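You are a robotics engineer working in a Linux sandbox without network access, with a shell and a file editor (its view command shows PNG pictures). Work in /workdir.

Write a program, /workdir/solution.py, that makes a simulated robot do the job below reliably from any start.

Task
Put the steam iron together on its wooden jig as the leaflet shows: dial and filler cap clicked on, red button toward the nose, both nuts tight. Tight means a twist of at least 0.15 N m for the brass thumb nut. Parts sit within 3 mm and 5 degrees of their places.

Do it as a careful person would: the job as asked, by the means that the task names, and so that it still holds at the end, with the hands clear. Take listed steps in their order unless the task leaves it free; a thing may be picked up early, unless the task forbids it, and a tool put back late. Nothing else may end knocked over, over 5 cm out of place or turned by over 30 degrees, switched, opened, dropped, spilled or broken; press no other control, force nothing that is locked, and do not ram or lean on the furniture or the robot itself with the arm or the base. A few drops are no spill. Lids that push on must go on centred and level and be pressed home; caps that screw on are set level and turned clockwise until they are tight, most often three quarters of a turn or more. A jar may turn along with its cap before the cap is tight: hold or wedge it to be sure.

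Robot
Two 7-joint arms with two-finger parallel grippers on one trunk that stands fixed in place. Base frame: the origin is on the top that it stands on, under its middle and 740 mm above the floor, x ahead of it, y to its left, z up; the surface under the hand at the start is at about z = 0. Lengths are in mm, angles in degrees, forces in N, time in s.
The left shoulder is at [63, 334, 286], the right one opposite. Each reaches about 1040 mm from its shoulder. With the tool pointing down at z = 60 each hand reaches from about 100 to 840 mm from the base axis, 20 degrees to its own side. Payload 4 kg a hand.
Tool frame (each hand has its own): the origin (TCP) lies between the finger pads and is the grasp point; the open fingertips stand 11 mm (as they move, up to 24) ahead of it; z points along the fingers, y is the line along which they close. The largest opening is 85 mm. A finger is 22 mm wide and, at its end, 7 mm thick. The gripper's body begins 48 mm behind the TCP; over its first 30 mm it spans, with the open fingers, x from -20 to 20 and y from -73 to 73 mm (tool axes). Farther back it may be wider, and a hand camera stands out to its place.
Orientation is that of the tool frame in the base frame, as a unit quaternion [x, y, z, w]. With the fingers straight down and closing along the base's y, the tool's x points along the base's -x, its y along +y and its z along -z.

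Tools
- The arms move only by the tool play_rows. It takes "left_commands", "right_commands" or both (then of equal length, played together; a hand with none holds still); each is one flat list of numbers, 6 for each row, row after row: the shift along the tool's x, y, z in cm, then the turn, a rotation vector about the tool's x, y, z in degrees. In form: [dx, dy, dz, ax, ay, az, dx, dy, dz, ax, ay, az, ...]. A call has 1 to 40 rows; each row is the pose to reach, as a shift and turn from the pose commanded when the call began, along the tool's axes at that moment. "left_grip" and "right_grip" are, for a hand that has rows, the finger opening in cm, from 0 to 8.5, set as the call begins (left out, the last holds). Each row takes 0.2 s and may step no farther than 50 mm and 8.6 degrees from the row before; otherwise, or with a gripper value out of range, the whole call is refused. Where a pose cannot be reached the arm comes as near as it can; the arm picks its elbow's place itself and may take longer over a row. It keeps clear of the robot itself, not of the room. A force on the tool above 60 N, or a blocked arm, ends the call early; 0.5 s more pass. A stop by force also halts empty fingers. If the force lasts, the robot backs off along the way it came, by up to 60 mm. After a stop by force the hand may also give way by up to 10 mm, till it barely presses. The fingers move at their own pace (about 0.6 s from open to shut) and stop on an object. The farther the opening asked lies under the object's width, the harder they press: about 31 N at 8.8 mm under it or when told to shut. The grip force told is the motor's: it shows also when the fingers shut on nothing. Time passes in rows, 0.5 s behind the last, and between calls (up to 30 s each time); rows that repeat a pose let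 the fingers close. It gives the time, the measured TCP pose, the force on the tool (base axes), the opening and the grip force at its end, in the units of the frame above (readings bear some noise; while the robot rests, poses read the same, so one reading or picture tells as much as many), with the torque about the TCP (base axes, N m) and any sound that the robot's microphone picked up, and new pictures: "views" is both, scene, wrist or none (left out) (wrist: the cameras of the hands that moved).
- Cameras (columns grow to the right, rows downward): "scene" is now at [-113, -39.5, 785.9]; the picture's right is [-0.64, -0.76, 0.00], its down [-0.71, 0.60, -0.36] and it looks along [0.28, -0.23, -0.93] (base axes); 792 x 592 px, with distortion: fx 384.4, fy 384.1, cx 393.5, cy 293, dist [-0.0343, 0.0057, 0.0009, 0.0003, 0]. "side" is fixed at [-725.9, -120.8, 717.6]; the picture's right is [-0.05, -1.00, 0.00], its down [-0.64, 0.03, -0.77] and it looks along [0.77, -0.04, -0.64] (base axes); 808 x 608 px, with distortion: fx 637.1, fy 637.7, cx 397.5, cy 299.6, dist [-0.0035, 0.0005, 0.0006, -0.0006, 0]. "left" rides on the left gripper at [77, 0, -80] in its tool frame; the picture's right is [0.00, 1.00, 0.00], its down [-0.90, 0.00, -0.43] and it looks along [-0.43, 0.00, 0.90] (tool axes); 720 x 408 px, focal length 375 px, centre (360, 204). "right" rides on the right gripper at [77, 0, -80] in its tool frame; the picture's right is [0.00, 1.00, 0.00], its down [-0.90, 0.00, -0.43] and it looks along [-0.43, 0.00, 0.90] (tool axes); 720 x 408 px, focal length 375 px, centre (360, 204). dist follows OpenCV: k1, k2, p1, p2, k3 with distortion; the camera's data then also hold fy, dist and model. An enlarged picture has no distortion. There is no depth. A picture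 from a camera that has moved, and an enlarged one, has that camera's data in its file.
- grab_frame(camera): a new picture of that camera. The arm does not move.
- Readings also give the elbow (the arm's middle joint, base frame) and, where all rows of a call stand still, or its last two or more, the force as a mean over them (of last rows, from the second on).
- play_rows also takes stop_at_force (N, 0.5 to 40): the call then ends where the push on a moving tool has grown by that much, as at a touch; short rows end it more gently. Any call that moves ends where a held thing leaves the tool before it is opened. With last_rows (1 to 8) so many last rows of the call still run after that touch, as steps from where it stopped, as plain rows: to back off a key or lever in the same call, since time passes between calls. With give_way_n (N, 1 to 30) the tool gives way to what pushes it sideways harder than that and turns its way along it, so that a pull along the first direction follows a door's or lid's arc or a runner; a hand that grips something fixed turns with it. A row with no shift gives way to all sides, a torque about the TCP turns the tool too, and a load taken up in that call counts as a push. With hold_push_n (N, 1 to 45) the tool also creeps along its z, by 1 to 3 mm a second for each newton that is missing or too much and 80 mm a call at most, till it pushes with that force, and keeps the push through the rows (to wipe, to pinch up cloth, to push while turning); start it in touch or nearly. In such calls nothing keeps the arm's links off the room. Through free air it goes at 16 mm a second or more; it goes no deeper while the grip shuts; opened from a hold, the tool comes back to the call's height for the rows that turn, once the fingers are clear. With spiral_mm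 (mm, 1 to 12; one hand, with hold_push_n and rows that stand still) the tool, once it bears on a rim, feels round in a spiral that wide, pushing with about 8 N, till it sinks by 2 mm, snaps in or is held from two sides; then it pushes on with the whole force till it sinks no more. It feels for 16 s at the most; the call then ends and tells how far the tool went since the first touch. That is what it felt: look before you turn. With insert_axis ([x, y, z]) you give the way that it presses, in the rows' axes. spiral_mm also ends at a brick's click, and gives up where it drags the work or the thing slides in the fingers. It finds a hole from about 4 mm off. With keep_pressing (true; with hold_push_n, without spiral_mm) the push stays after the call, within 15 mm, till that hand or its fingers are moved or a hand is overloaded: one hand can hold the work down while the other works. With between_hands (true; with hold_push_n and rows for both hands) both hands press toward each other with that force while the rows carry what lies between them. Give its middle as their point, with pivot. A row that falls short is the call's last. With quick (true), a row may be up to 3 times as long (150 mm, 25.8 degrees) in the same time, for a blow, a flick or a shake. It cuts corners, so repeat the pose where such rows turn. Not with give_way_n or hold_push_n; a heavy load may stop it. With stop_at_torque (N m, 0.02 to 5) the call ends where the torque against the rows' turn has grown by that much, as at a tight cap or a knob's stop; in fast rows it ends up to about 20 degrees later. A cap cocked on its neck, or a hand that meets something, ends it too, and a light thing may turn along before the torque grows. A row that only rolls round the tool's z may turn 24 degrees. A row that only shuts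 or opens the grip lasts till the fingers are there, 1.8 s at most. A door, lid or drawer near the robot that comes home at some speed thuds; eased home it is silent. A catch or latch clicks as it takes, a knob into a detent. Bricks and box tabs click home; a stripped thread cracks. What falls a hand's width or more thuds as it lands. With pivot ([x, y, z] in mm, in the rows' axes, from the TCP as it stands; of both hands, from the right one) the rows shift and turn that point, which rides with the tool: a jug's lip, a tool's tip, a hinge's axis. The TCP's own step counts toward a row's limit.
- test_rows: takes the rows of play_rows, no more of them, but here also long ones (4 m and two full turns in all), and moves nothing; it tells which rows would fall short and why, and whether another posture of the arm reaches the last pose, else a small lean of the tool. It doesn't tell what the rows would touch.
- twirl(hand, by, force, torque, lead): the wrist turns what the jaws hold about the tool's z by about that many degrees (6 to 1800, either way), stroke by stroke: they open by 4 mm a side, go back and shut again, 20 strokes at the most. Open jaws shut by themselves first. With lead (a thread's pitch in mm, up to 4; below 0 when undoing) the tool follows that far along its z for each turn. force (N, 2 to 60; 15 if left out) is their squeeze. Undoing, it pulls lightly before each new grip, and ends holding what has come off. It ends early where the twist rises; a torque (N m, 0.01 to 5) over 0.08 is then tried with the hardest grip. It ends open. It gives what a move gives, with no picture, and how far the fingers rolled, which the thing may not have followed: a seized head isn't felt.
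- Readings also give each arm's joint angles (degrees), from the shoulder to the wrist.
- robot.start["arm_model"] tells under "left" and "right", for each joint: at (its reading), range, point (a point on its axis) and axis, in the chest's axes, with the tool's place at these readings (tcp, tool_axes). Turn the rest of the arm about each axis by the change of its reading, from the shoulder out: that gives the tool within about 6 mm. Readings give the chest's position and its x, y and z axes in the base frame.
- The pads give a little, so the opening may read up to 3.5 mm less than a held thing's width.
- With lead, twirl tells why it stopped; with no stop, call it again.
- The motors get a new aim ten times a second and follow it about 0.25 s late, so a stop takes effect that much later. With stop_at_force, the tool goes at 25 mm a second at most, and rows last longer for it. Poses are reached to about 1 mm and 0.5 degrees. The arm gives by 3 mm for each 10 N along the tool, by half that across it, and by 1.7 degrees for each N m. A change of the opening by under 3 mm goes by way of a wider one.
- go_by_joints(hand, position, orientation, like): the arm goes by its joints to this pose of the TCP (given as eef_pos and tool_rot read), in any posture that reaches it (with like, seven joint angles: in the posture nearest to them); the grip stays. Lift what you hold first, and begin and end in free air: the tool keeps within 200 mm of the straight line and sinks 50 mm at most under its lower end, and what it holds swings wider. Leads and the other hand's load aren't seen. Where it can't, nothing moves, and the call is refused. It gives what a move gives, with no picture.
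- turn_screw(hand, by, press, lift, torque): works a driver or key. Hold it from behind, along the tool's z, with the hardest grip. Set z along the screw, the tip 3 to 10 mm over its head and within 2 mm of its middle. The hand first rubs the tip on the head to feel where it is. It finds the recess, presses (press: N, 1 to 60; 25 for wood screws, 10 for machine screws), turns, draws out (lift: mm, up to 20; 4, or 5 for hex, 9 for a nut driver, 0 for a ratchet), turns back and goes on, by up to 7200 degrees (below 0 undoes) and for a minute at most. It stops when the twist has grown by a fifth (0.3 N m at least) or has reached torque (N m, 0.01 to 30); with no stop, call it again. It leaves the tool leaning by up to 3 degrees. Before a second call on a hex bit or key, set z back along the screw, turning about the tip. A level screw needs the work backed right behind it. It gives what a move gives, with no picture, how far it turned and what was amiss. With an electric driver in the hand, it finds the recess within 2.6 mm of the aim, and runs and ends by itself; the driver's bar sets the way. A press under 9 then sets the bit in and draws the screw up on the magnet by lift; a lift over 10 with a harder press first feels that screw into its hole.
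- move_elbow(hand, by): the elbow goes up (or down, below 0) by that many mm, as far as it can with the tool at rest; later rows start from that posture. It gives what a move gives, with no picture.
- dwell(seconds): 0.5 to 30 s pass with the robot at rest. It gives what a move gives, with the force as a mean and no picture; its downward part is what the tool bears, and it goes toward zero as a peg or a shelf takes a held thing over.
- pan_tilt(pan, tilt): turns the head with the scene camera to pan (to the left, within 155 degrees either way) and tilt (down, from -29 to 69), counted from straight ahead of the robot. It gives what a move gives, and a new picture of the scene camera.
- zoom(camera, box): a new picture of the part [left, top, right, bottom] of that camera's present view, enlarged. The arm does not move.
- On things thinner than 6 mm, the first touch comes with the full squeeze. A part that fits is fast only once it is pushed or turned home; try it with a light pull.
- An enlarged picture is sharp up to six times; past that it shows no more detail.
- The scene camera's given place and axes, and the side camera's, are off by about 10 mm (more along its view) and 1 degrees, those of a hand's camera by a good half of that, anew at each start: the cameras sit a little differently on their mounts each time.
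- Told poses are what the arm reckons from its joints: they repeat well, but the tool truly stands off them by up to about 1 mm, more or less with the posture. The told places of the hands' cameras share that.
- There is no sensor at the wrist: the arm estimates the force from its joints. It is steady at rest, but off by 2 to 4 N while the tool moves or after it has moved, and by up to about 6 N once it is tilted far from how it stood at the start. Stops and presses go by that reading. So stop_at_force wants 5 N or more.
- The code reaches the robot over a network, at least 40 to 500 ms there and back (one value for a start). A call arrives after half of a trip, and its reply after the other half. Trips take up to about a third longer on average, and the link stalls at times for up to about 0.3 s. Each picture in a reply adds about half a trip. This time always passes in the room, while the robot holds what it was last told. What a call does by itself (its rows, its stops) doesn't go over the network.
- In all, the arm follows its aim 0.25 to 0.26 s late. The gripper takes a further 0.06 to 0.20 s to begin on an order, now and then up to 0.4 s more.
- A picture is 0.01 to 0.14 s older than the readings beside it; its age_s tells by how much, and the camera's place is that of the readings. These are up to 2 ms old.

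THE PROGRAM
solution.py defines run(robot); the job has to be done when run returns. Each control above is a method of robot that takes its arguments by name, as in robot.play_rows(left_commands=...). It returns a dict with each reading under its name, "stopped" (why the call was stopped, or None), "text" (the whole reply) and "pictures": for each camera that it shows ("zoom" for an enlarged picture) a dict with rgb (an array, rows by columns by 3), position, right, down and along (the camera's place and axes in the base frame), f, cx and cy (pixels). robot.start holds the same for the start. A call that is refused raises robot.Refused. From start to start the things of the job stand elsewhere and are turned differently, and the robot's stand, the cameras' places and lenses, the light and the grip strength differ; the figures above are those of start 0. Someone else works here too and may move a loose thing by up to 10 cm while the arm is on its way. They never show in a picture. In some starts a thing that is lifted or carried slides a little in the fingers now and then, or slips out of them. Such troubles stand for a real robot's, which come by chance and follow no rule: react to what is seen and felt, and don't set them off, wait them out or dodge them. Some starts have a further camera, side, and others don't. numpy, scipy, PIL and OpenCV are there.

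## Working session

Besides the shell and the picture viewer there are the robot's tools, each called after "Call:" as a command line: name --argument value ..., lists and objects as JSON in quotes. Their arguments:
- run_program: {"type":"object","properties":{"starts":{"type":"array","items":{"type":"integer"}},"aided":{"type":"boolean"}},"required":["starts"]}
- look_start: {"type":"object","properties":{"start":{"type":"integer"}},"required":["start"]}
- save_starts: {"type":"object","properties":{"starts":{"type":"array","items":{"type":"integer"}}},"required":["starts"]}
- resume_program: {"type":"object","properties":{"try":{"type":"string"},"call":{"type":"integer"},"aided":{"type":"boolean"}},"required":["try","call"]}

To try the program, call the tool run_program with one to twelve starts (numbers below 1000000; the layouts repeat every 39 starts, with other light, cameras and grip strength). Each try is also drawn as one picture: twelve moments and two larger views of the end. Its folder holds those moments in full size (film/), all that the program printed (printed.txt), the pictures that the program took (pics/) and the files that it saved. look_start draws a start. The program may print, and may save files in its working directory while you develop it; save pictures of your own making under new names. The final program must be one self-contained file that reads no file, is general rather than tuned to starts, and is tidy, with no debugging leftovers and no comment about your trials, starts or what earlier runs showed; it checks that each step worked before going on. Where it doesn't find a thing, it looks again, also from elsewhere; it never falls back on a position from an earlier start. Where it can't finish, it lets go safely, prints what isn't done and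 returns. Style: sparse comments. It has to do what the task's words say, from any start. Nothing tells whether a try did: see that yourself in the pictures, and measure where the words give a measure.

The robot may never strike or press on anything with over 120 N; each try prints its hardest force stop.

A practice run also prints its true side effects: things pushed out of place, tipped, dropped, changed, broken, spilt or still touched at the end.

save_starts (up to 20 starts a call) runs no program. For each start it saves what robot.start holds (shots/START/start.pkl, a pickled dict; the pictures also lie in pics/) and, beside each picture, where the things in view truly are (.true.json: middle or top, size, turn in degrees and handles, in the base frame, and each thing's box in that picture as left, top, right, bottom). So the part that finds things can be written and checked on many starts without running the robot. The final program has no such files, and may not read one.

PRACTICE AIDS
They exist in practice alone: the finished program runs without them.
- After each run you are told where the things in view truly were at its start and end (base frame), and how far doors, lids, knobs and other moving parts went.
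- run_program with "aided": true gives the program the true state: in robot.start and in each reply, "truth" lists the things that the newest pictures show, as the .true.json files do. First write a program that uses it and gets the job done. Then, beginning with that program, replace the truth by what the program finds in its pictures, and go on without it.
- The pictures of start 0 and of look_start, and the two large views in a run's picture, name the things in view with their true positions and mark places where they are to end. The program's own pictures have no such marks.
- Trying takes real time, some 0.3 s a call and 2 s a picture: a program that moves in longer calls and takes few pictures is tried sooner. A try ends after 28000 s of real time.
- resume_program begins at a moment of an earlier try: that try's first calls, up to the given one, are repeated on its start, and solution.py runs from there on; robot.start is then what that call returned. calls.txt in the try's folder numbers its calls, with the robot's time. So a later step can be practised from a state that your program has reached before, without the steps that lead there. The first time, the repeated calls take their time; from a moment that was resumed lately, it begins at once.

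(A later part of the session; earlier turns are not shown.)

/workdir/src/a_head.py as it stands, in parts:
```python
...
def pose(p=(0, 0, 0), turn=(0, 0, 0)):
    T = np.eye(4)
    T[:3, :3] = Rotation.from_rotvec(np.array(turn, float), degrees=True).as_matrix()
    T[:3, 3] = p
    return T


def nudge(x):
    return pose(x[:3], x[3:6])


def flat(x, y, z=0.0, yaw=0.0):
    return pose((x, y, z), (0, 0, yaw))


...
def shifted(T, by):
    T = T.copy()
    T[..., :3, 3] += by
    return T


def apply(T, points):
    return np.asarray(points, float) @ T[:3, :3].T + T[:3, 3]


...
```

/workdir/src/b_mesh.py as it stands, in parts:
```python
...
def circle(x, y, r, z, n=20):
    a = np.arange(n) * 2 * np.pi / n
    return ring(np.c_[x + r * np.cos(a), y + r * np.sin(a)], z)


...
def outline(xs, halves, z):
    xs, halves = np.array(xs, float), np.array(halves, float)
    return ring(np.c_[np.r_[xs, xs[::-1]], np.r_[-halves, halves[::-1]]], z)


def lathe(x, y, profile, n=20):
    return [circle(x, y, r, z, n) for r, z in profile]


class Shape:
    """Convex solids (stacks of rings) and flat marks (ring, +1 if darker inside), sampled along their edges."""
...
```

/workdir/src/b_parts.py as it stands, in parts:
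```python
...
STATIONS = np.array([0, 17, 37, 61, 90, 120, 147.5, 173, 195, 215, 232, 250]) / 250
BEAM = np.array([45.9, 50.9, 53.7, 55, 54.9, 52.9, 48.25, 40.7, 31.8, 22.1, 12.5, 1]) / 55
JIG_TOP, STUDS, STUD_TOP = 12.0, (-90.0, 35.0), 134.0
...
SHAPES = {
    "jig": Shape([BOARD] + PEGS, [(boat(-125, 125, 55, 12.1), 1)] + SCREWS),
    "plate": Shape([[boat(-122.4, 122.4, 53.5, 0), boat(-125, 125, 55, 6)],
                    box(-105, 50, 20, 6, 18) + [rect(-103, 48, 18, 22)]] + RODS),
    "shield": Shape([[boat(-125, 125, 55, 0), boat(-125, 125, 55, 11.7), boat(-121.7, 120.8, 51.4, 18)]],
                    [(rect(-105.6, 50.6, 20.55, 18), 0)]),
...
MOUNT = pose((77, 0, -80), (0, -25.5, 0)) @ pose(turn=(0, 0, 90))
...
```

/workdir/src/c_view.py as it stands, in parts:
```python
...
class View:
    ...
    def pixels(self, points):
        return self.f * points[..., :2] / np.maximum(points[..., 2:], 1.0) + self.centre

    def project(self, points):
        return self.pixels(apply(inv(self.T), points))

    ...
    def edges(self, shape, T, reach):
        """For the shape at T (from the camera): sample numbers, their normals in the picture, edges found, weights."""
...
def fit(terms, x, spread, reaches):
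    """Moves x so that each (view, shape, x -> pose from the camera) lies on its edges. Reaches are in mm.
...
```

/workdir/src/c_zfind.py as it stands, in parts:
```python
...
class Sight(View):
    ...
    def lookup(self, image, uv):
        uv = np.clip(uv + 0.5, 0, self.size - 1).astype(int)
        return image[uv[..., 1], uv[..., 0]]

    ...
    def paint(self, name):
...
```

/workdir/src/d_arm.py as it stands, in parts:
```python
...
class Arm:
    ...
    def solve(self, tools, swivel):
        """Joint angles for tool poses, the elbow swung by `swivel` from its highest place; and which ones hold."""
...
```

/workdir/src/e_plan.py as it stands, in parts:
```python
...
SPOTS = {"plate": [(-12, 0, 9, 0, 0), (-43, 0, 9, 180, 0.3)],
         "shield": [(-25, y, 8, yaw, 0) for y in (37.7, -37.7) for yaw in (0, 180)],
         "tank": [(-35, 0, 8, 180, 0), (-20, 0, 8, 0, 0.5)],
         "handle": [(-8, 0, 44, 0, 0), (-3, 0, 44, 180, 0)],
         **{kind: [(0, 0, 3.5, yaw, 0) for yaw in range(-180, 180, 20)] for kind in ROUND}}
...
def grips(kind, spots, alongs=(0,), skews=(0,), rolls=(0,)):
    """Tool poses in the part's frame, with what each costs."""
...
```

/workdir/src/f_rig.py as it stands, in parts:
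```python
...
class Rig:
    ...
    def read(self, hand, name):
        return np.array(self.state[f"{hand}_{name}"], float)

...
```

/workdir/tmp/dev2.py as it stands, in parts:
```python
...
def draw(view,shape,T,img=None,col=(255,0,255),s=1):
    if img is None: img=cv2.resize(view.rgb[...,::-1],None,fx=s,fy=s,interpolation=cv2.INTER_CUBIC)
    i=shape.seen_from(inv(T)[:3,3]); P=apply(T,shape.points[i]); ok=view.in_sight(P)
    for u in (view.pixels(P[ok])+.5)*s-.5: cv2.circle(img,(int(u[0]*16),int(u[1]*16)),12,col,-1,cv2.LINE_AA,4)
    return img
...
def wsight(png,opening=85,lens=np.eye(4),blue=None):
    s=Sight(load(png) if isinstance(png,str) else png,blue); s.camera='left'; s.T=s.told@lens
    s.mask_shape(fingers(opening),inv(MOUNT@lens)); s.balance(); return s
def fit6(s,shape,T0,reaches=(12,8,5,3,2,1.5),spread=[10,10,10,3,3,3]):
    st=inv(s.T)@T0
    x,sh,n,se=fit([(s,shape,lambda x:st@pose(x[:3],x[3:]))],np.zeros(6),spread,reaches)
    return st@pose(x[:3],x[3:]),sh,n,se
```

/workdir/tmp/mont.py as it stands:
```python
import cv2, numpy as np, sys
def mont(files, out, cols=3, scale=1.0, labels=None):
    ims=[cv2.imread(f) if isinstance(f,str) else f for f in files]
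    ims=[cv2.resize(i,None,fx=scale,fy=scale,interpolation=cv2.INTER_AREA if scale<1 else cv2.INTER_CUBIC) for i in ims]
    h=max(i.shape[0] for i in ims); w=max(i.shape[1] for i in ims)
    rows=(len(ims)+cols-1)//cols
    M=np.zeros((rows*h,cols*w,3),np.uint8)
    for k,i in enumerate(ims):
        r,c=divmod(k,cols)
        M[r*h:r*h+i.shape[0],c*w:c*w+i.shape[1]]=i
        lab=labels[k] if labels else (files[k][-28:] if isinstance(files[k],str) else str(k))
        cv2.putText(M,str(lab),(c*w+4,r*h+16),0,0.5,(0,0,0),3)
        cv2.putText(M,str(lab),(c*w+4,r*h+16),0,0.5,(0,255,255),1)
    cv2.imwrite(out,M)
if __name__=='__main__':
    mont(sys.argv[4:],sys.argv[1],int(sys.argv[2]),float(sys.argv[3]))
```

```bash
cd /workdir && sed -n '30,35p;52,172p' runs/012_start3/log.txt | cut -c1-170 | grep -v "^\[1[6-9]"| grep -v "TRUE.*1[45][0-9]\.0, 1[89]" ; sed -n '358,366p' runs/012_start3/log.txt | cut -c1-200; sed -n 493,505p runs/012_start3/calls.txt
```

```text
[83]   held plate 0.93 204 [ 0.04 -0.02 -0.   -0.09 -0.12 -0.02] start 0
      TRUE [309.0, 241.0] -90.0 0 [12.0, 146.0] est [309.74 241.79  13.5 ] -90.4 0.1
[83]   stage 0 [0.54 0.21 1.17] 0.07
[86]   inspect 0.85 921 [ 0.23  0.55 -0.32 -0.01  0.09 -0.01] pl[-0.11 -0.38  1.19 -0.07  0.03  0.05]
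[86] verify plate 0.85 [-0.11 -0.38  1.19] 0.07 0.05
      TRUE [310.0, 241.0] -90.0 0 [12.0, 146.0] est [309.7  242.21  13.2 ] -90.3 0.1
[114]   line up 0.23 0.13
[116]   held shield 0.87 155 [-0.01 -0.01 -0.01  0.   -0.01  0.02] start 0
      TRUE [310.0, 241.0] -90.0 0 [28.0, 47.0] est [309.42 239.62  29.04] -90.0 0.1
[116]   stage 10 [-0.18  0.11 10.03] 0.11
[119]   inspect 0.89 795 [ 0.79  0.36  0.11  0.05 -0.15 -0.02] pl[-0.28 -0.21 -0.07] sh[-1.01 -0.2  -0.29 -0.24  0.18 -0.  ]
[119] verify shield 0.88 [-0.73  0.01 -0.29] 0.3 0.06
      TRUE [310.0, 241.0] -90.0 0 [18.0, 36.0] est [309.45 239.66  18.83] -90.0 0.4
[119] plan tank seat left 2.3 [-33.  24.  -0. 106.   0.  50. 132.] None
[126]    hole 0.13 [311.26 547.44]
[126] note left ca(319,454|0.65) di(526,499|1.00) ha(435,-18,-68|0.66) le(611,167,-86|0.67) nu(311,547|0.79) nu(175,252|0.62) ta(402,535,-99|0.67) 
[126] plan tank seat left 1.7 [-33.  24.  -0. 106.   0.  50. 132.] None
[129]   close look [0.11 0.33] 0.81
      TRUE [402.0, 534.0] -99.0 0 [0.0, 37.0] est [402.02 534.35   0.  ] -98.9 0.0
[134]   held tank 0.82 151 [ 0.34  1.02  0.53 -0.01 -0.01 -0.03] start 0
      TRUE [403.0, 534.0] -99.0 0 [0.0, 37.0] est [402.84 533.83   0.52] -99.0 0.0
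[137]   held tank 0.89 151 [-0.31  0.01 -0.52 -0.01  0.01 -0.  ] start 0
      TRUE [402.0, 534.0] -98.0 0 [129.0, 167.0] est [401.86 533.58 130.76] -98.7 0.3
[139]   posture off left [-6.    0.18 -6.1  -0.25  0.05  0.21  0.05]
[142]   held tank 0.93 151 [ 0.26 -0.03 -0.15  0.   -0.31  0.  ] start 0
      TRUE [375.0, 238.0] -90.0 0 [186.0, 224.0] est [375.38 238.91 187.16] -90.1 0.3
[142]   inspect 0.69 205 [ 0.94 -0.09  0.29 -0.01  0.04 -0.29] pl[ 0.07 -0.03 -0.01] sh[-0.05  0.23  0.04]
[143]   line up 32.23 0.32
[146]   held tank 0.92 151 [-0.1  -0.02  0.07 -0.    0.14  0.  ] start 0
[146]   line up 0.63 0.32
[147]  > play_rows {'stop_at_force': 7} t 246.0 [309.2 258.2 173.8] F [ 1.6 -0.1 -0.6] w 58.5 41.9 | row 13: FORCE;  |  / row 13: FORCE; 
[148]  > play_rows {'stop_at_force': 7} t 247.4 [309.1 258.2 173.8] F [ 1.1  0.3 -0.2] w 58.5 41.9 | row 5: FORCE;  |  / row 5: FORCE; 
[149]   held tank 0.88 151 [-0.   -0.01  0.06 -0.   -0.03  0.  ] start 0
[149]   stage 100 [  0.27   0.3  109.47] 0.26
[151]   held tank 0.89 151 [ 0.02 -0.   -0.04 -0.   -0.09 -0.  ] start 0
[154]   held tank 0.94 150 [ 0.13  0.02 -0.07  0.   -0.18  0.  ] start 0
      TRUE [376.0, 237.0] -90.0 0 [186.0, 224.0] est [375.97 237.3  187.26] -90.4 0.3
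[154]   inspect 0.67 209 [ 0.2   0.14  0.05 -0.    0.05 -0.  ] pl[0.06 0.   0.  ] sh[-0.05  0.12  0.03]
[155]   line up 33.46 0.13
[158]   held tank 0.91 151 [-0.12 -0.02  0.08 -0.    0.15  0.  ] start 0
[158]   line up 0.7 0.49
[159]  > play_rows {'stop_at_force': 7} t 260.5 [309.3 258.1 173.9] F [ 2.1 -1.1  1.1] w 58.5 41.6 | row 12: FORCE;  |  / row 12: FORCE; 
Setback: the tank does not go onto its seat.
[203]   held tank 0.91 153 [-0.11 -0.06  0.17 -0.    0.11  0.  ] start 0
      TRUE [295.0, -98.0] -90.0 0 [128.0, 166.0] est [295.84 -97.04 129.53] -90.2 0.1
[207] plan tank seat right 0.8 [ 48.  18.  -0. 116.   0.  46.  42.] None
[213] note right ca(319,454|0.63) di(526,499|0.95) ha(437,-19,-68|0.74) le(611,167,-86|0.66) nu(311,547|0.76) nu(175,252|0.61) ta(295,-101,-90|0.92) 
[213] plan tank seat right 0.3 [ 48.  18.  -0. 117.   0.  46.  42.] None
[216]   close look [-0.57 -0.47] 0.85
      TRUE [295.0, -98.0] -90.0 0 [0.0, 37.0] est [ 294.23 -100.15    0.  ] -89.6 0.0
[221]   held tank 0.46 200 [-0.51 -0.7   0.04 -0.    0.01  0.15] start 8
      TRUE [295.0, -98.0] -89.0 0 [0.0, 37.0] est [293.37 -99.72  -0.47] -89.4 0.0
Setback: the tank does not sit in the fingers as it should.
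[223] plan tank seat right 0.4 [ 48.  18.  -0. 117.   0.  46.  42.] None
[227] note right ca(319,454|0.62) di(526,499|0.91) ha(437,-19,-68|0.72) le(611,167,-86|0.64) nu(311,547|0.74) nu(175,252|0.60) ta(294,-101,-89|0.93) 
[227] plan tank seat right 0.3 [ 48.  18.  -0. 117.   0.  46.  42.] None
[230]   close look [-0.5   0.02] 0.85
      TRUE [295.0, -98.0] -89.0 0 [0.0, 37.0] est [ 293.95 -100.22    0.  ] -89.4 0.0
[235]   held tank 0.54 198 [-3.43  0.23 -0.   -0.   -0.    0.1 ] start 8
      TRUE [295.0, -98.0] -89.0 0 [0.0, 37.0] est [294.09 -97.06   0.27] -89.4 0.1
[238]   held tank 0.59 158 [ 0.02  0.04 -1.23 -0.01 -1.31  0.01] start 0
      TRUE [295.0, -100.0] -90.0 0 [130.0, 167.0] est [293.56 -98.47 132.44] -89.8 1.5
Setback: the tank cannot be put on as it is held.
[239] lay down [ 475.84 -232.99] -150
[242]   held tank 0.63 158 [-0.02  0.08 -0.11 -0.    0.    0.  ] start 0
      TRUE [474.0, -235.0] -150.0 1 [125.0, 167.0] est [ 474.4  -233.74  129.49] -149.9 0.1
[246] plan tank seat right 0.3 [14. 29. -0. 97.  0. 54. 16.] None
[249] note right ca(319,454|0.61) di(526,499|0.86) ha(437,-19,-68|0.69) le(611,167,-86|0.63) nu(311,547|0.71) nu(175,252|0.59) ta(471,-236,-150|0.84) 
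[249] plan tank seat right 0.3 [14. 29. -0. 98.  0. 53. 16.] None
[493] plan nut seat right 1.6 [ 79.  45.  -0.  66.   0.  69. -59.] None
[498] note right le(611,167,-86|0.57) MISSING nut
[502] note scene le(608,172,-86|0.76) nu(175,255|0.66) 
[503] note scene le(611,167,-86|0.74) nu(176,252|0.66) 
[503] plan nut seat right 1.3 [ 79.  45.  -0.  66.   0.  69. -59.] None
[508] note right le(611,167,-86|0.71) MISSING nut
[512] note scene le(608,172,-86|0.75) nu(175,255|0.65) 
[513] note scene le(611,167,-86|0.74) nu(175,252|0.67) 
[513] plan nut seat right 1.3 [ 79.  45.  -0.  66.   0.  69. -59.] None
493 927.2 s grab_frame
494 930.8 s go_by_joints
495 933.6 s go_by_joints
496 936.4 s go_by_joints
497 937.5 s dwell
498 937.5 s grab_frame
499 939.0 s go_by_joints
500 941.1 s go_by_joints
501 943.1 s go_by_joints
502 944.5 s pan_tilt
503 946.5 s pan_tilt
504 948.4 s go_by_joints
505 950.5 s go_by_joints
```

```bash
cd /workdir && ls runs/012_start3 | grep -E "d(11|12|13|14|15|2[0-4])" | tr '\n' ' '; python tmp/mont.py tmp/m.png 2 0.65 runs/012_start3/d119_insp0.jpg $(ls runs/012_start3/d1[34]*_insp0.jpg | head -1) runs/012_start3/d149_held.jpg $(ls runs/012_start3/d22*_held.jpg | head -1)
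```

```text
d114_held.jpg d116_held.jpg d119_insp0.jpg d129_close.jpg d134_held.jpg d137_held.jpg d142_held.jpg d142_insp0.jpg d146_held.jpg d149_held.jpg d151_held.jpg d154_held.jpg d154_insp0.jpg d158_held.jpg d203_held.jpg d216_close.jpg d221_held.jpg d230_close.jpg d235_held.jpg d238_held.jpg d242_held.jpg 
```

View /workdir/tmp/m.png

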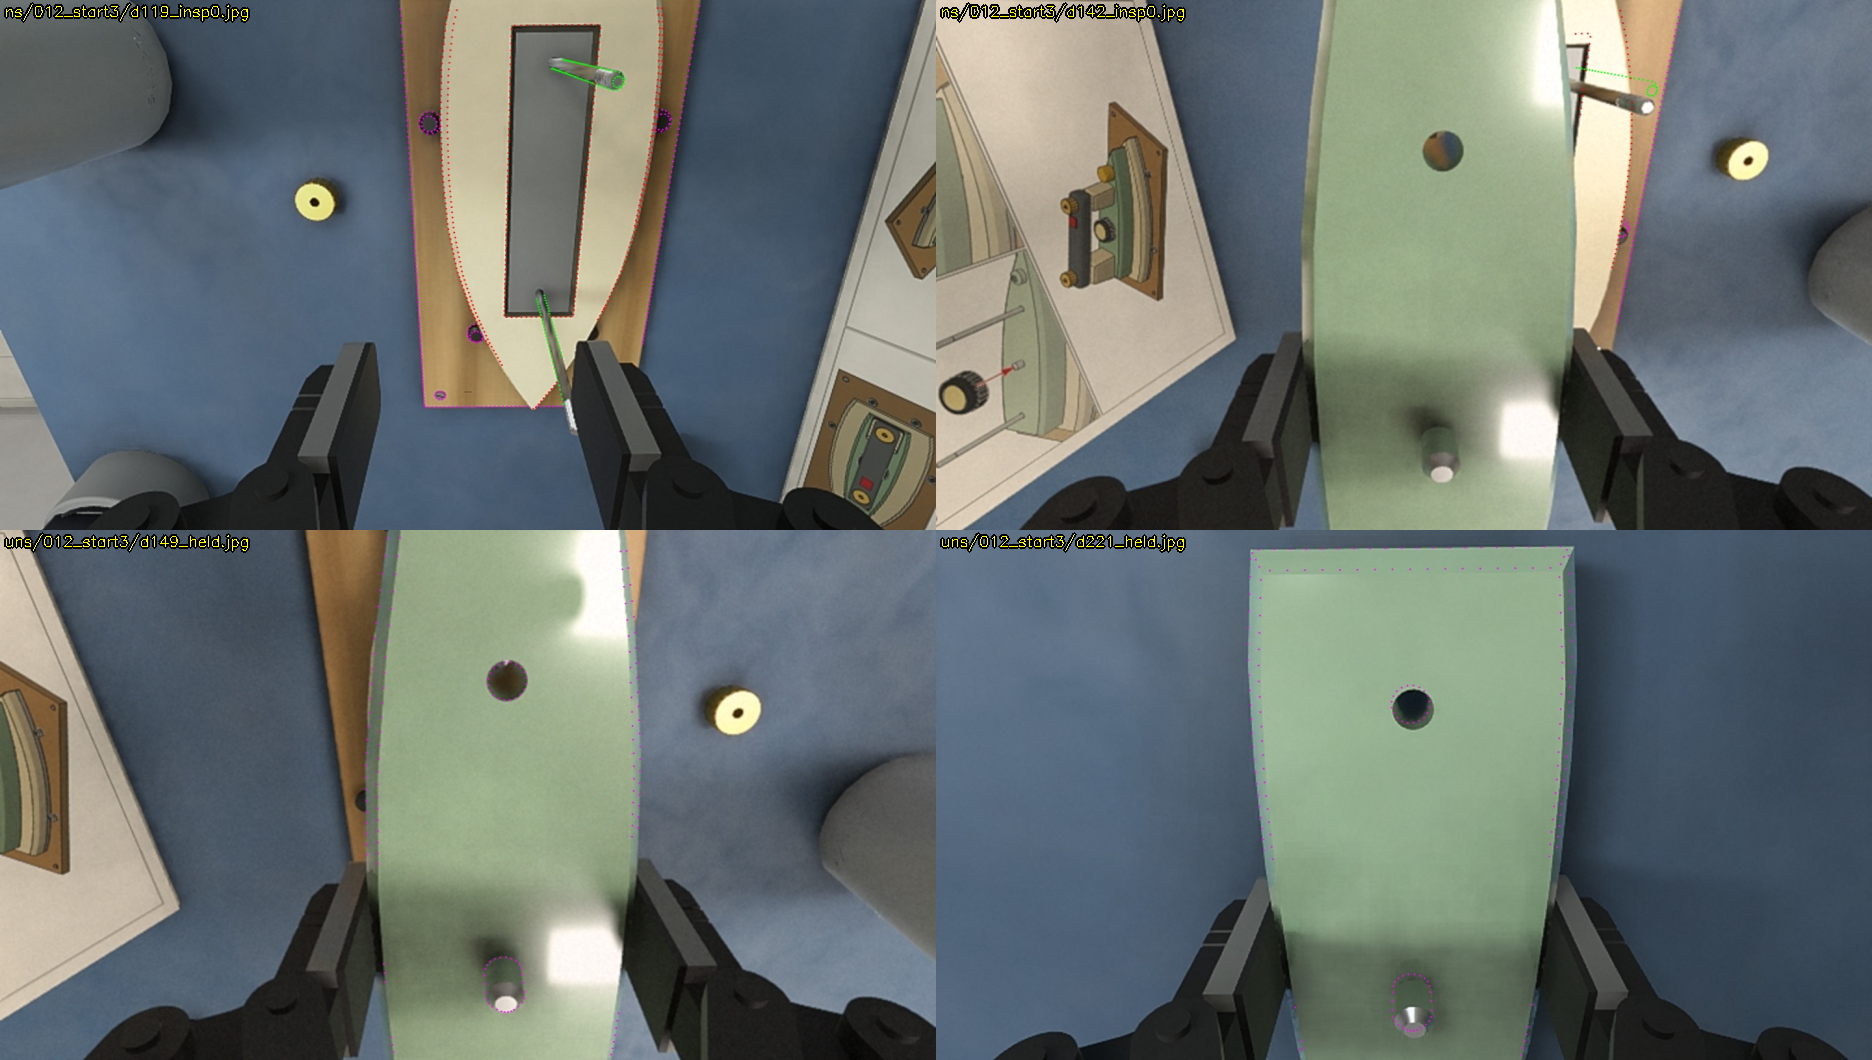

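```bash
cd /workdir && ls runs/012_start3/pics | grep -E "^(498|221|238|25[0-9]|26[0-9])" | tr '\n' ' '; grep -E "held tank" runs/012_start3/log.txt | tail -9 | cut -c1-100; cat tmp/dev2.py; python tmp/mont.py tmp/m.png 2 1 runs/012_start3/pics/498_right.png runs/012_start3/pics/238_right.png
```

```text
252_right.json 252_right.png 258_right.json 258_right.png 262_right.json 262_right.png 267_right.json 267_right.png [238]   held tank 0.59 158 [ 0.02  0.04 -1.23 -0.01 -1.31  0.01] start 0
[242]   held tank 0.63 158 [-0.02  0.08 -0.11 -0.    0.    0.  ] start 0
[257]   held tank 0.66 202 [-0.18 -1.04  0.13 -0.01  0.01  0.06] start 8
[260]   held tank 0.77 176 [ 0.02  0.06 -0.35 -0.    0.07  0.01] start 0
[266]   held tank 0.64 203 [ 0.49  0.12  1.54 -0.01  3.05  0.07] start 0
[270]   held tank 0.66 204 [ 0.02  0.01  0.13 -0.    0.11  0.02] start 0
[272]   held tank 0.69 204 [-0.01 -0.01  0.01  0.    0.03  0.01] start 0
[274]   held tank 0.65 209 [-0.28 -0.07  1.34  0.    0.8  -0.02] start 0
[276]   held tank 0.6 208 [ 0.01  0.09 -0.54 -0.   -0.08  0.01] start 0
import pickle,sys,json,os,glob,time
sys.path.insert(0,'/workdir/tmp')
from mont import mont
for f in sorted(glob.glob("/workdir/src/*.py"))+["/workdir/dev/hooks.py"]: exec(compile(open(f).read(),f,'exec'))
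np.set_printoptions(precision=2,suppress=True,linewidth=170)
def draw(view,shape,T,img=None,col=(255,0,255),s=1):
    if img is None: img=cv2.resize(view.rgb[...,::-1],None,fx=s,fy=s,interpolation=cv2.INTER_CUBIC)
    i=shape.seen_from(inv(T)[:3,3]); P=apply(T,shape.points[i]); ok=view.in_sight(P)
    for u in (view.pixels(P[ok])+.5)*s-.5: cv2.circle(img,(int(u[0]*16),int(u[1]*16)),12,col,-1,cv2.LINE_AA,4)
    return img
def truth(i):
    T={}
    for f in glob.glob(f'/workdir/shots/{i}/pics/*.true.json'):
        for t in json.load(open(f))['things']: T[(t['name'],tuple(t['centre']))]=t
    return list(T.values())
def start(i): return pickle.load(open(f'/workdir/shots/{i}/start.pkl','rb'))
def load(base):
    base=base.replace('.png','')
    c=json.load(open(base+'.json')); c={k:(np.array(v) if isinstance(v,list) else v) for k,v in c.items()}
    c['rgb']=cv2.imread(base+'.png')[...,::-1]; return c
NAMES={'sole plate':'plate','cream heat shield':'shield','green water tank':'tank','grey handle':'handle','black heat dial':'dial','yellow filler cap':'cap','brass thumb nut':'nut','leaflet':'leaflet'}
def layout(i):
    s=start(i); tr=truth(i)
    arms={h:Arm(s['arm_model'][h],np.array(s['chest position'])) for h in HANDS}
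    things=[(NAMES[t['name']],flat(*t['centre'][:2],0,t['yaw'])) for t in tr]
    return s,arms,things
def room(i):
    J,_=pickle.load(open('/workdir/tmp/jigs.pkl','rb'))[i]
    s,arms,things=layout(i)
    walls=[]
    for n,d in ((-J[:3,1],480),(-J[:3,0],690)):
        off=n@J[:3,3]-d+30
        off=min(off,min(n@a.shoulder for a in arms.values())-75)
        walls.append((n,off))
    return s,arms,things,J,walls
def wsight(png,opening=85,lens=np.eye(4),blue=None):
    s=Sight(load(png) if isinstance(png,str) else png,blue); s.camera='left'; s.T=s.told@lens
    s.mask_shape(fingers(opening),inv(MOUNT@lens)); s.balance(); return s
def fit6(s,shape,T0,reaches=(12,8,5,3,2,1.5),spread=[10,10,10,3,3,3]):
    st=inv(s.T)@T0
    x,sh,n,se=fit([(s,shape,lambda x:st@pose(x[:3],x[3:]))],np.zeros(6),spread,reaches)
    return st@pose(x[:3],x[3:]),sh,n,se[ WARN:0@0.007] global loadsave.cpp:275 findDecoder imread_('runs/012_start3/pics/498_right.png'): can't open/read file: check file path/integrity
[ WARN:0@0.007] global loadsave.cpp:275 findDecoder imread_('runs/012_start3/pics/238_right.png'): can't open/read file: check file path/integrity
Traceback (most recent call last):
  File "/workdir/tmp/mont.py", line 16, in <module>
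    mont(sys.argv[4:],sys.argv[1],int(sys.argv[2]),float(sys.argv[3]))
    ~~~~^^^^^^^^^^^^^^^^^^^^^^^^^^^^^^^^^^^^^^^^^^^^^^^^^^^^^^^^^^^^^^
  File "/workdir/tmp/mont.py", line 4, in mont
    ims=[cv2.resize(i,None,fx=scale,fy=scale,interpolation=cv2.INTER_AREA if scale<1 else cv2.INTER_CUBIC) for i in ims]
         ~~~~~~~~~~^^^^^^^^^^^^^^^^^^^^^^^^^^^^^^^^^^^^^^^^^^^^^^^^^^^^^^^^^^^^^^^^^^^^^^^^^^^^^^^^^^^^^^^
cv2.error: OpenCV(4.12.0) /io/opencv/modules/imgproc/src/resize.cpp:4208: error: (-215:Assertion failed) !ssize.empty() in function 'resize'
```

View /workdir/tmp/m.png

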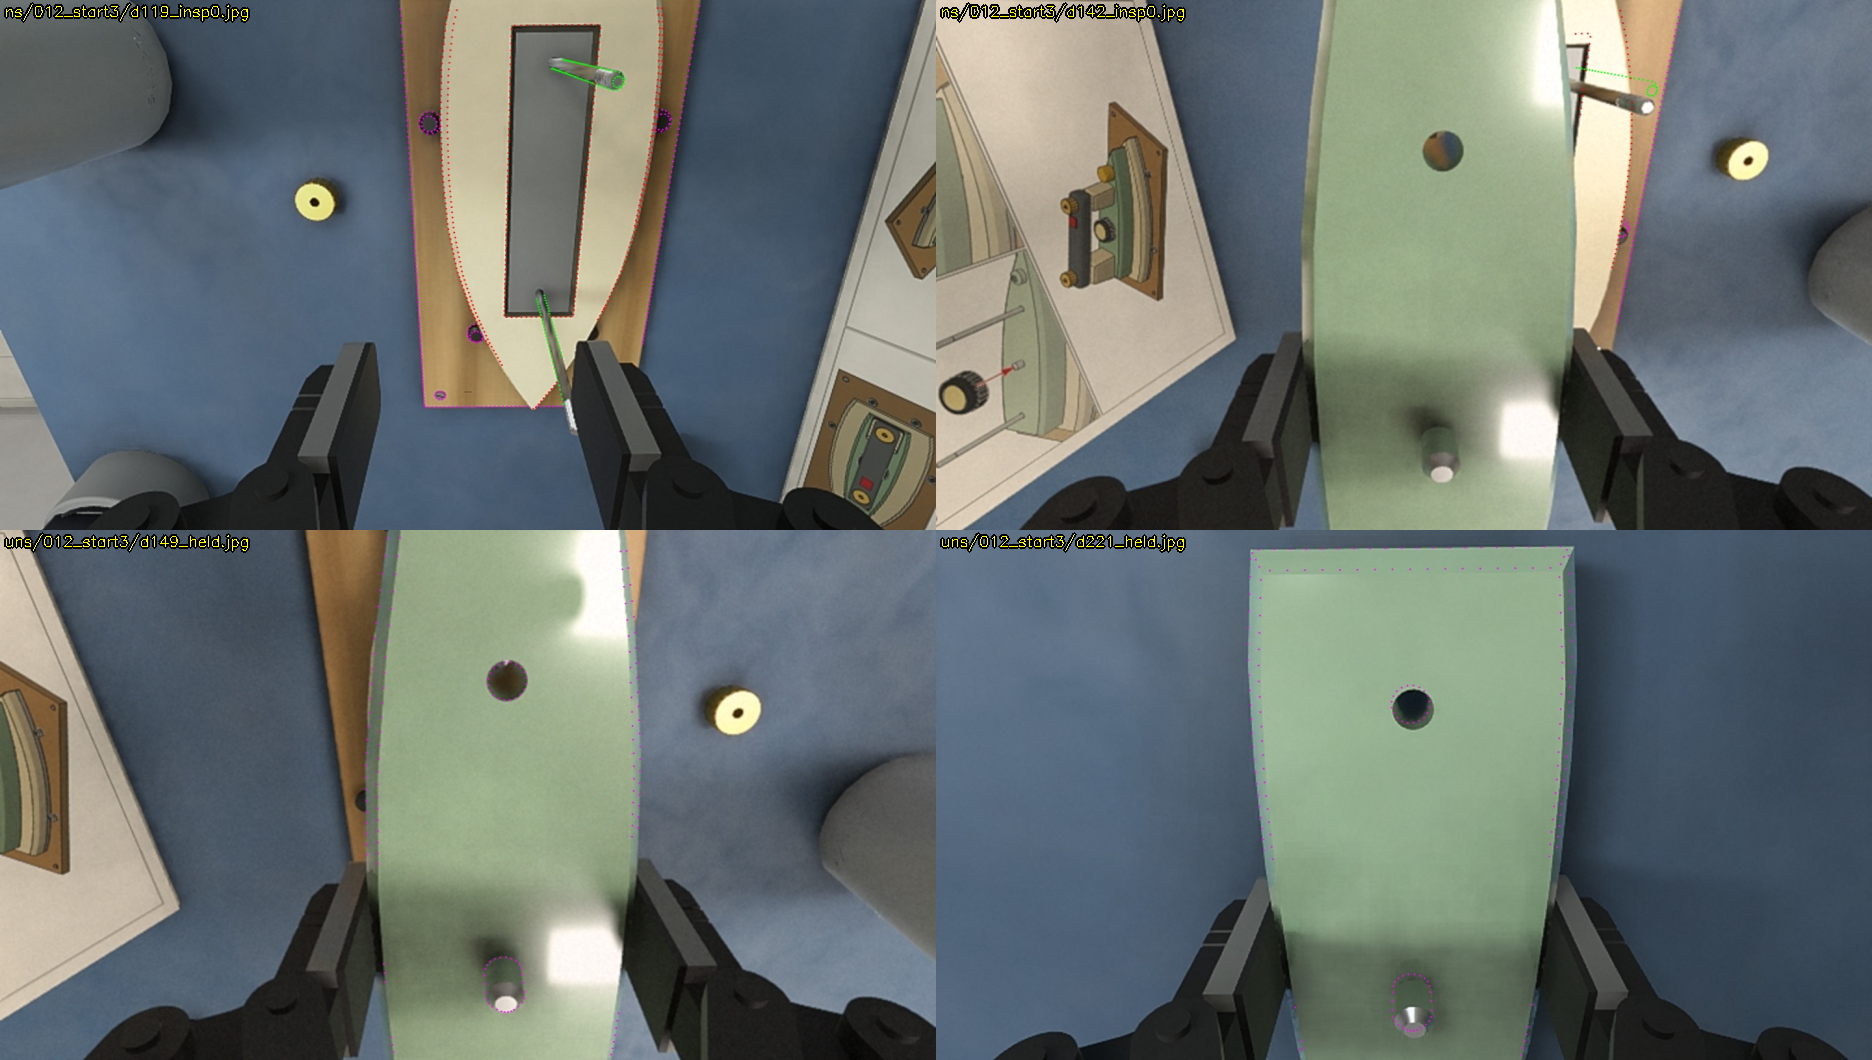

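```bash
cd /workdir && ls runs/012_start3/pics/*.png | xargs -n1 basename | sed 's/.png//' | tr '\n' ' ' | cut -c1-2500; cat runs/012_start3/pics/252_right.json | cut -c1-600
```

```text
000_left 000_right 000_scene 000_side 001_scene 002_scene 009_scene 012_left 017_left 021_left 025_left 030_left 038_right 041_right 045_right 048_right 052_right 057_scene 058_zoom 059_scene 060_zoom 061_zoom 062_zoom 063_scene 064_zoom 065_scene 071_left 075_left 082_left 086_left 092_left 097_left 099_left 1000_right 1004_scene 1005_scene 1010_right 1014_scene 1015_scene 1020_right 1024_scene 1025_scene 102_left 1030_right 1034_scene 1035_scene 1040_right 110_right 113_right 119_right 122_right 129_right 135_right 137_right 140_right 148_left 152_left 157_left 160_left 166_left 170_left 174_left 176_left 179_left 183_left 187_left 189_left 193_left 196_left 198_left 201_left 203_left 206_left 208_left 212_left 216_left 218_left 220_left 223_left 225_left 232_left 243_right 246_right 252_right 258_right 262_right 267_right 270_right 274_right 282_right 285_right 291_right 294_right 300_right 305_right 307_right 309_right 311_right 315_right 325_left 328_left 334_left 335_zoom 338_left 339_zoom 343_left 344_zoom 349_left 350_zoom 355_left 356_zoom 359_left 360_zoom 364_left 369_left 372_left 377_left 378_zoom 382_left 383_zoom 388_left 389_zoom 394_left 395_zoom 398_left 399_zoom 401_left 402_zoom 407_left 410_left 419_right 423_right 428_right 431_right 438_right 442_right 444_right 449_right 454_right 456_right 459_right 461_right 464_right 468_right 470_right 472_right 475_right 479_right 487_left 490_left 496_left 497_zoom 500_left 501_zoom 505_left 506_zoom 508_left 509_zoom 511_left 512_zoom 514_left 515_zoom 518_left 521_left 540_left 546_right 550_scene 551_scene 556_right 560_scene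 561_scene 566_right 570_scene 571_scene 576_right 580_scene 581_scene 586_right 590_scene 591_scene 596_right 600_scene 601_scene 606_right 610_scene 611_scene 616_right 620_scene 621_scene 626_right 630_scene 631_scene 636_right 641_scene 642_scene 647_right 651_scene 652_scene 657_right 661_scene 662_scene 667_right 671_scene 672_scene 677_right 681_scene 682_scene 687_right 691_scene 692_scene 697_right 701_scene 702_scene 707_right 711_scene 712_scene 717_right 721_scene 722_scene 727_right 731_scene 732_scene 737_right 742_scene 743_scene 748_right 752_scene 753_scene 758_right 762_scene 763_scene 768_right 772_scene 773_scene 778_right 782_scene 783_scene 788_right 792_scene 793_scene 798_right 802_scene 803_scene 808_right 812_scene 813_scene 818_right 822_scene 823_scene 828_right 832_scene 833_scene 838_right 843_scene 844_scene 849_right 853_scene 854_scene 8
{"position": [292.7, 11.7, 107.5], "right": [1.0, 0.009, 0.0019], "down": [0.0073, -0.9054, 0.4245], "along": [0.0057, -0.4245, -0.9054], "f": 374.9, "cx": 360.0, "cy": 204.0, "age_s": 0.043}
```

```bash
cd /workdir && cat >> tmp/dev2.py <<'E'
def pic(run,call):
    calls=[int(l.split()[0]) for l in open(f'/workdir/runs/{run}/calls.txt') if l.split()[-1] in('grab_frame','zoom','pan_tilt')]
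    fs=sorted((f for f in glob.glob(f'/workdir/runs/{run}/pics/*.png') if not os.path.basename(f).startswith('000')),key=lambda f:int(os.path.basename(f).split('_')[0]))
    return fs[calls.index(call)]
E
cat > tmp/t.py <<'E'
exec(open('tmp/dev2.py').read())
r='012_start3'
print([pic(r,c) for c in (498,221,238,260,266,276)])
lens=nudge([-1.65,0.98,2.25,0.56,-0.08,0.48])
s=wsight(pic(r,498),46,lens)
print(s.project(np.array([[175,252,10.]])), s.blue)
uv=s.project(circle(175,252,6,13,6)); s.paint('yellow'); print(s.lookup(s.maps['tones'],uv), s.lookup(s.rgb,uv))
ims=[s.rgb[...,::-1]]
s=wsight(pic(r,260),58.5,lens)
T=flat(471,-236,130,-150)
T=shifted(s.T@inv(MOUNT@lens)@inv(grips('tank',SPOTS['tank'])[1][0]),0)
T1,sh,n,se=fit6(s,SHAPES['tank'],T,(5,3,2,1.5,1,.7)); print(sh,n,se, inv(T)@s.T@T1)
ims.append(draw(s,SHAPES['tank'],T1,s=1))
big=draw(s,SHAPES['tank'],T1,s=3)[:,600:1560]
cv2.imwrite('tmp/m.png',np.hstack([big,cv2.resize(ims[0],(2160,1224))[:,500:1460]]))
E
python tmp/t.py
```

```text
['/workdir/runs/012_start3/pics/546_right.png', '/workdir/runs/012_start3/pics/252_right.png', '/workdir/runs/012_start3/pics/270_right.png', '/workdir/runs/012_start3/pics/294_right.png', '/workdir/runs/012_start3/pics/300_right.png', '/workdir/runs/012_start3/pics/311_right.png']
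[[361.65 159.58]] [ 90.23 108.16 128.02]
[[0.71 0.59 0.11]
 [0.75 0.51 0.08]
 [0.8  0.41 0.05]
 [0.8  0.41 0.05]
 [0.77 0.48 0.08]
 [0.75 0.54 0.11]] [[247 248 198]
 [245 248 212]
 [237 243 224]
 [240 246 227]
 [238 243 208]
 [236 242 194]]
0.702247191011236 178 [0.09 0.18 0.24 0.33 0.18 0.08] [[ 1.   -0.01 -0.    0.33]
 [ 0.01  1.   -0.02  0.63]
 [ 0.    0.02  1.    1.4 ]
 [ 0.    0.    0.    1.  ]]
```

View /workdir/tmp/m.png

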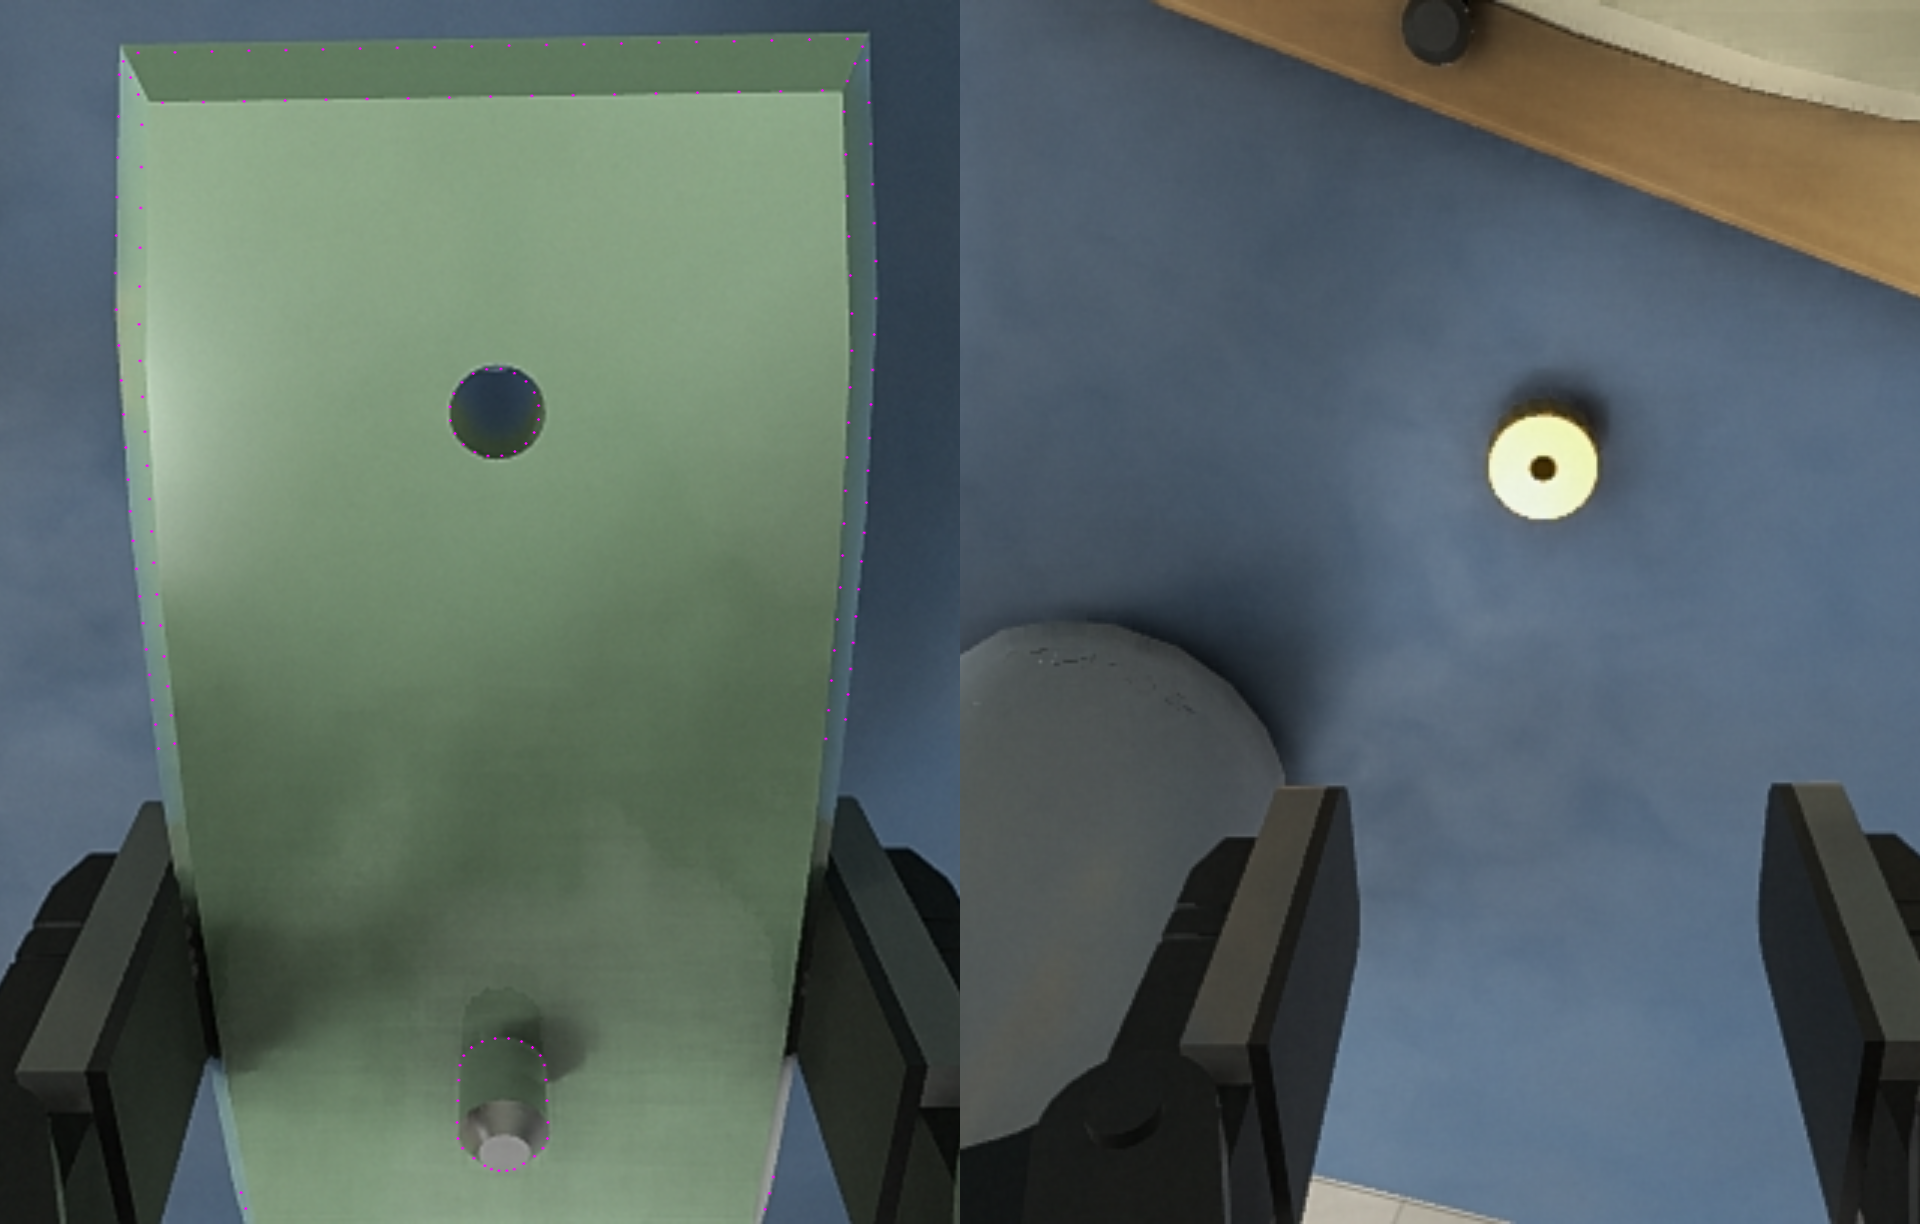

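```bash
cd /workdir && grep -E -A1 "held (tank|handle)|close look" runs/012_start3/log.txt | grep -E "^\[" | awk '{print $1,$2,$3,$4}' | tr '\n' ';' | cut -c1-2000; echo; grep -E "held handle" -A1 runs/012_start3/log.txt | head -8 | cut -c1-130; ls runs; ls runs/009*/pics | wc -l
```

```text
[63] close look [-0.07;[95] close look [-0.38;[129] close look [0.11;[134] held tank 0.82;[137] held tank 0.89;[142] held tank 0.93;[146] held tank 0.92;[149] held tank 0.88;[151] held tank 0.89;[154] held tank 0.94;[158] held tank 0.91;[161] held tank 0.89;[163] held tank 0.92;[167] held tank 0.91;[170] held tank 0.91;[172] held tank 0.89;[174] held tank 0.92;[176] held tank 0.9;[179] held tank 0.89;[181] held tank 0.91;[185] held tank 0.95;[188] held tank 0.89;[190] held tank 0.93;[192] held tank 0.89;[195] held tank 0.88;[197] held tank 0.89;[203] held tank 0.91;[216] close look [-0.57;[221] held tank 0.46;[230] close look [-0.5;[235] held tank 0.54;[238] held tank 0.59;[242] held tank 0.63;[252] close look [-2.69;[257] held tank 0.66;[260] held tank 0.77;[266] held tank 0.64;[270] held tank 0.66;[272] held tank 0.69;[274] held tank 0.65;[276] held tank 0.6;[292] close look [0.4;[334] close look [;[382] close look [0.05;[387] held handle 0.81;[390] held handle 0.75;[397] held handle 0.72;[401] held handle 0.69;[403] held handle 0.74;[407] held handle 0.73;[412] held handle 0.73;[414] held handle 0.73;[417] held handle 0.7;[419] held handle 0.68;[422] held handle 0.79;[426] held handle 0.69;[428] held handle 0.69;[430] held handle 0.68;[432] held handle 0.69;[447] close look [0.57;

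[387]   held handle 0.81 188 [-0.4   0.32  0.06 -0.    0.02  0.19] start 0
      TRUE [435.0, -16.0] -68.0 0 [0.0, 66.0] est [434.66 -17.67  -0.02] -68.2 0.1
[390]   held handle 0.75 186 [ 0.16 -0.11  0.49  0.02 -0.12 -0.03] start 0
      TRUE [435.0, -16.0] -69.0 0 [129.0, 196.0] est [434.04 -17.85 128.93] -68.6 0.5
[397]   held handle 0.72 163 [ 0.22  0.03 -1.3   0.01 -0.8   0.01] start 11
      TRUE [260.0, 272.0] -90.0 0 [191.0, 257.0] est [259.17 268.76 191.75] -90.3 0.8
--
[401]   held handle 0.69 186 [-0.11  0.04  1.22  0.    0.73  0.01] start 7
003_start4
004_start4
005_start10
005_start12
006_start12
006_start4
007_start28
008_start28
009_start28
010_start28
011_start28
012_start28
012_start3
122
```

```bash
cd /workdir && cat >> tmp/dev2.py <<'E'
def bundle(build,p0,items,prior=1.0,reaches=(1.5,1,.8,.6,.6)):
    """items: [sight,T from camera]; refines shape parameters and poses"""
    p=np.array(p0,float); counts=build(p,None).counts; n=len(p)
    for reach in reaches:
        sh=build(p,counts); ds=[build(p+1e-3*e,counts) for e in np.eye(n)]
        rows=[];R=[];W=[];L=[]
        for k,(s,T) in enumerate(items):
            px=np.clip(reach*s.f/np.median(apply(T,sh.points)[:,2]),2,45)
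            i,nr,uv,w=s.edges(sh,T,px)
            res=lambda S,T:((s.pixels(apply(T,S.points[i]))-uv)*nr).sum(1)
            r=res(sh,T); J=np.zeros((len(r),n+6*len(items)))
            for j in range(n): J[:,j]=(res(ds[j],T)-r)/1e-3
            for j in range(6): J[:,n+6*k+j]=(res(sh,T@nudge(1e-3*np.eye(6)[j]))-r)/1e-3
            rows.append(J);R.append(r);W.append(w);L.append(np.full(len(r),px))
        J,r,w0,L=map(np.concatenate,(rows,R,W,L)); mv=np.zeros(J.shape[1])
        P=np.r_[np.broadcast_to(prior,n)**-2.,np.tile([.1,.1,.1,4,1,.1],len(items))]
        for width in(1.2,.9,.7,.6,.6):
            w=w0*np.maximum(0,1-((r+J@mv)/(width*L))**2)**2
            H=J.T@(J*w[:,None])+np.diag(P); mv=-np.linalg.solve(H,J.T@(w*r)+P*np.r_[p-p0,np.zeros(6*len(items))])
        p=p+mv[:n]
        for k,it in enumerate(items): it[1]=it[1]@nudge(mv[n+6*k:n+6*k+6])
    print('rms',np.sqrt((w*(r+J@mv)**2).sum()/w.sum()),'se',np.sqrt(np.diag(inv(H)))[:n])
    return p,build(p,None)
E
cat > tmp/t.py <<'E'
exec(open('tmp/dev2.py').read())
L={('012_start3','r'):nudge([-1.65,0.98,2.25,0.56,-0.08,0.48]),('012_start3','l'):nudge([-6.53,3.52,1.17,0.14,0.11,1.12]),('012_start28','l'):nudge([0.16,-0.03,-3.99,-0.74,-0.11,-0.17])}
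G=grips('tank',SPOTS['tank'])[1]; items=[]
for run,h,g,calls,close in (('012_start3','r',0,(221,238,257,260,266,274),{216:flat(294.2,-100.1,0,-89.6)}),('012_start3','l',9,(134,137,146),{129:flat(402,534.3,0,-98.9)}),('012_start28','l',9,(159,162,175),{154:flat(447,122.1,0,110.2)})):
    for c in list(calls)+list(close):
        s=wsight(pic(run,c),80 if c in close else 58.5,L[run,h])
        T=close.get(c,s.T@inv(MOUNT@L[run,h])@inv(G[g]))
        best=max((fit6(s,SHAPES['tank'],T@pose((x,0,0),(0,t,0)),(4,3,2,1.5,1,.7),[5,5,5,.5,3,3]) for x in(0,3,-3) for t in (0,3,-3)),key=lambda r:r[1])
        items.append([s,best[0]]); print(c,round(best[1],2),end='; ')
def build(p,counts):
    low=lambda z:outline(p[0]+STATIONS*(p[1]-p[0]),BEAM*p[2]+np.r_[p[14:19],np.zeros(7)],z)
    top=outline(p[4]+STATIONS*(p[5]-p[4]),BEAM*p[6]+np.r_[p[19:24],np.zeros(7)],28)
    return Shape([[low(0),low(p[3]),top],lathe(72,0,[(p[12],28),(p[12],p[13]),(4,35)]),lathe(-28,0,[(p[8],28),(p[8],p[9]),(p[10],p[11])])],
       [(circle(x,0,p[7],28),1) for x in STUDS]+[(circle(72,0,3.4,35.1),1)],2.5,counts)
p0=np.r_[-113,112,29.4,22,-110,107.5,26.05,3.15,4,35,2.2,37,7.5,32.6,np.zeros(10)]
p,sh=bundle(build,p0,items); print(p)
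for s,T in items: print(round(fit([(s,sh,lambda x:T)],[0],[1],[.7])[1],2),end=' ')
pickle.dump([(s.rgb,s.f,s.centre,s.depth,T) for s,T in items],open('tmp/tank_items.pkl','wb'))
cv2.imwrite('tmp/m.png',np.hstack([draw(s,sh,T,s=3)[:,700:1460] for s,T in (items[3],items[9],items[6])]))
E
python tmp/t.py
```

```text
221 0.62; 238 0.62; 257 0.81; 260 0.75; 266 0.63; 274 0.66; 216 0.87; 134 0.95; 137 0.89; 146 0.92; 129 0.86; 159 0.94; 162 0.89; 175 0.85; 154 0.89; rms 0.18854024862702615 se [0.07 0.35 0.09 0.23 0.06 0.36 0.05 0.02 0.05 0.2  0.03 0.1  1.   1.   0.08 0.07 0.07 0.06 0.09 0.07 0.07 0.07 0.08 0.08]
[-113.58  111.64   29.32   22.7  -110.09  107.81   25.93    3.31    3.94   34.79    2.16   37.      7.5    32.6     0.02   -0.02    0.      0.08    0.06    0.02   -0.02
   -0.02    0.08    0.07]
0.88 0.88 0.95 0.96 0.84 0.8 0.91 0.92 0.93 0.91 0.85 0.94 0.86 0.87 0.88 
```

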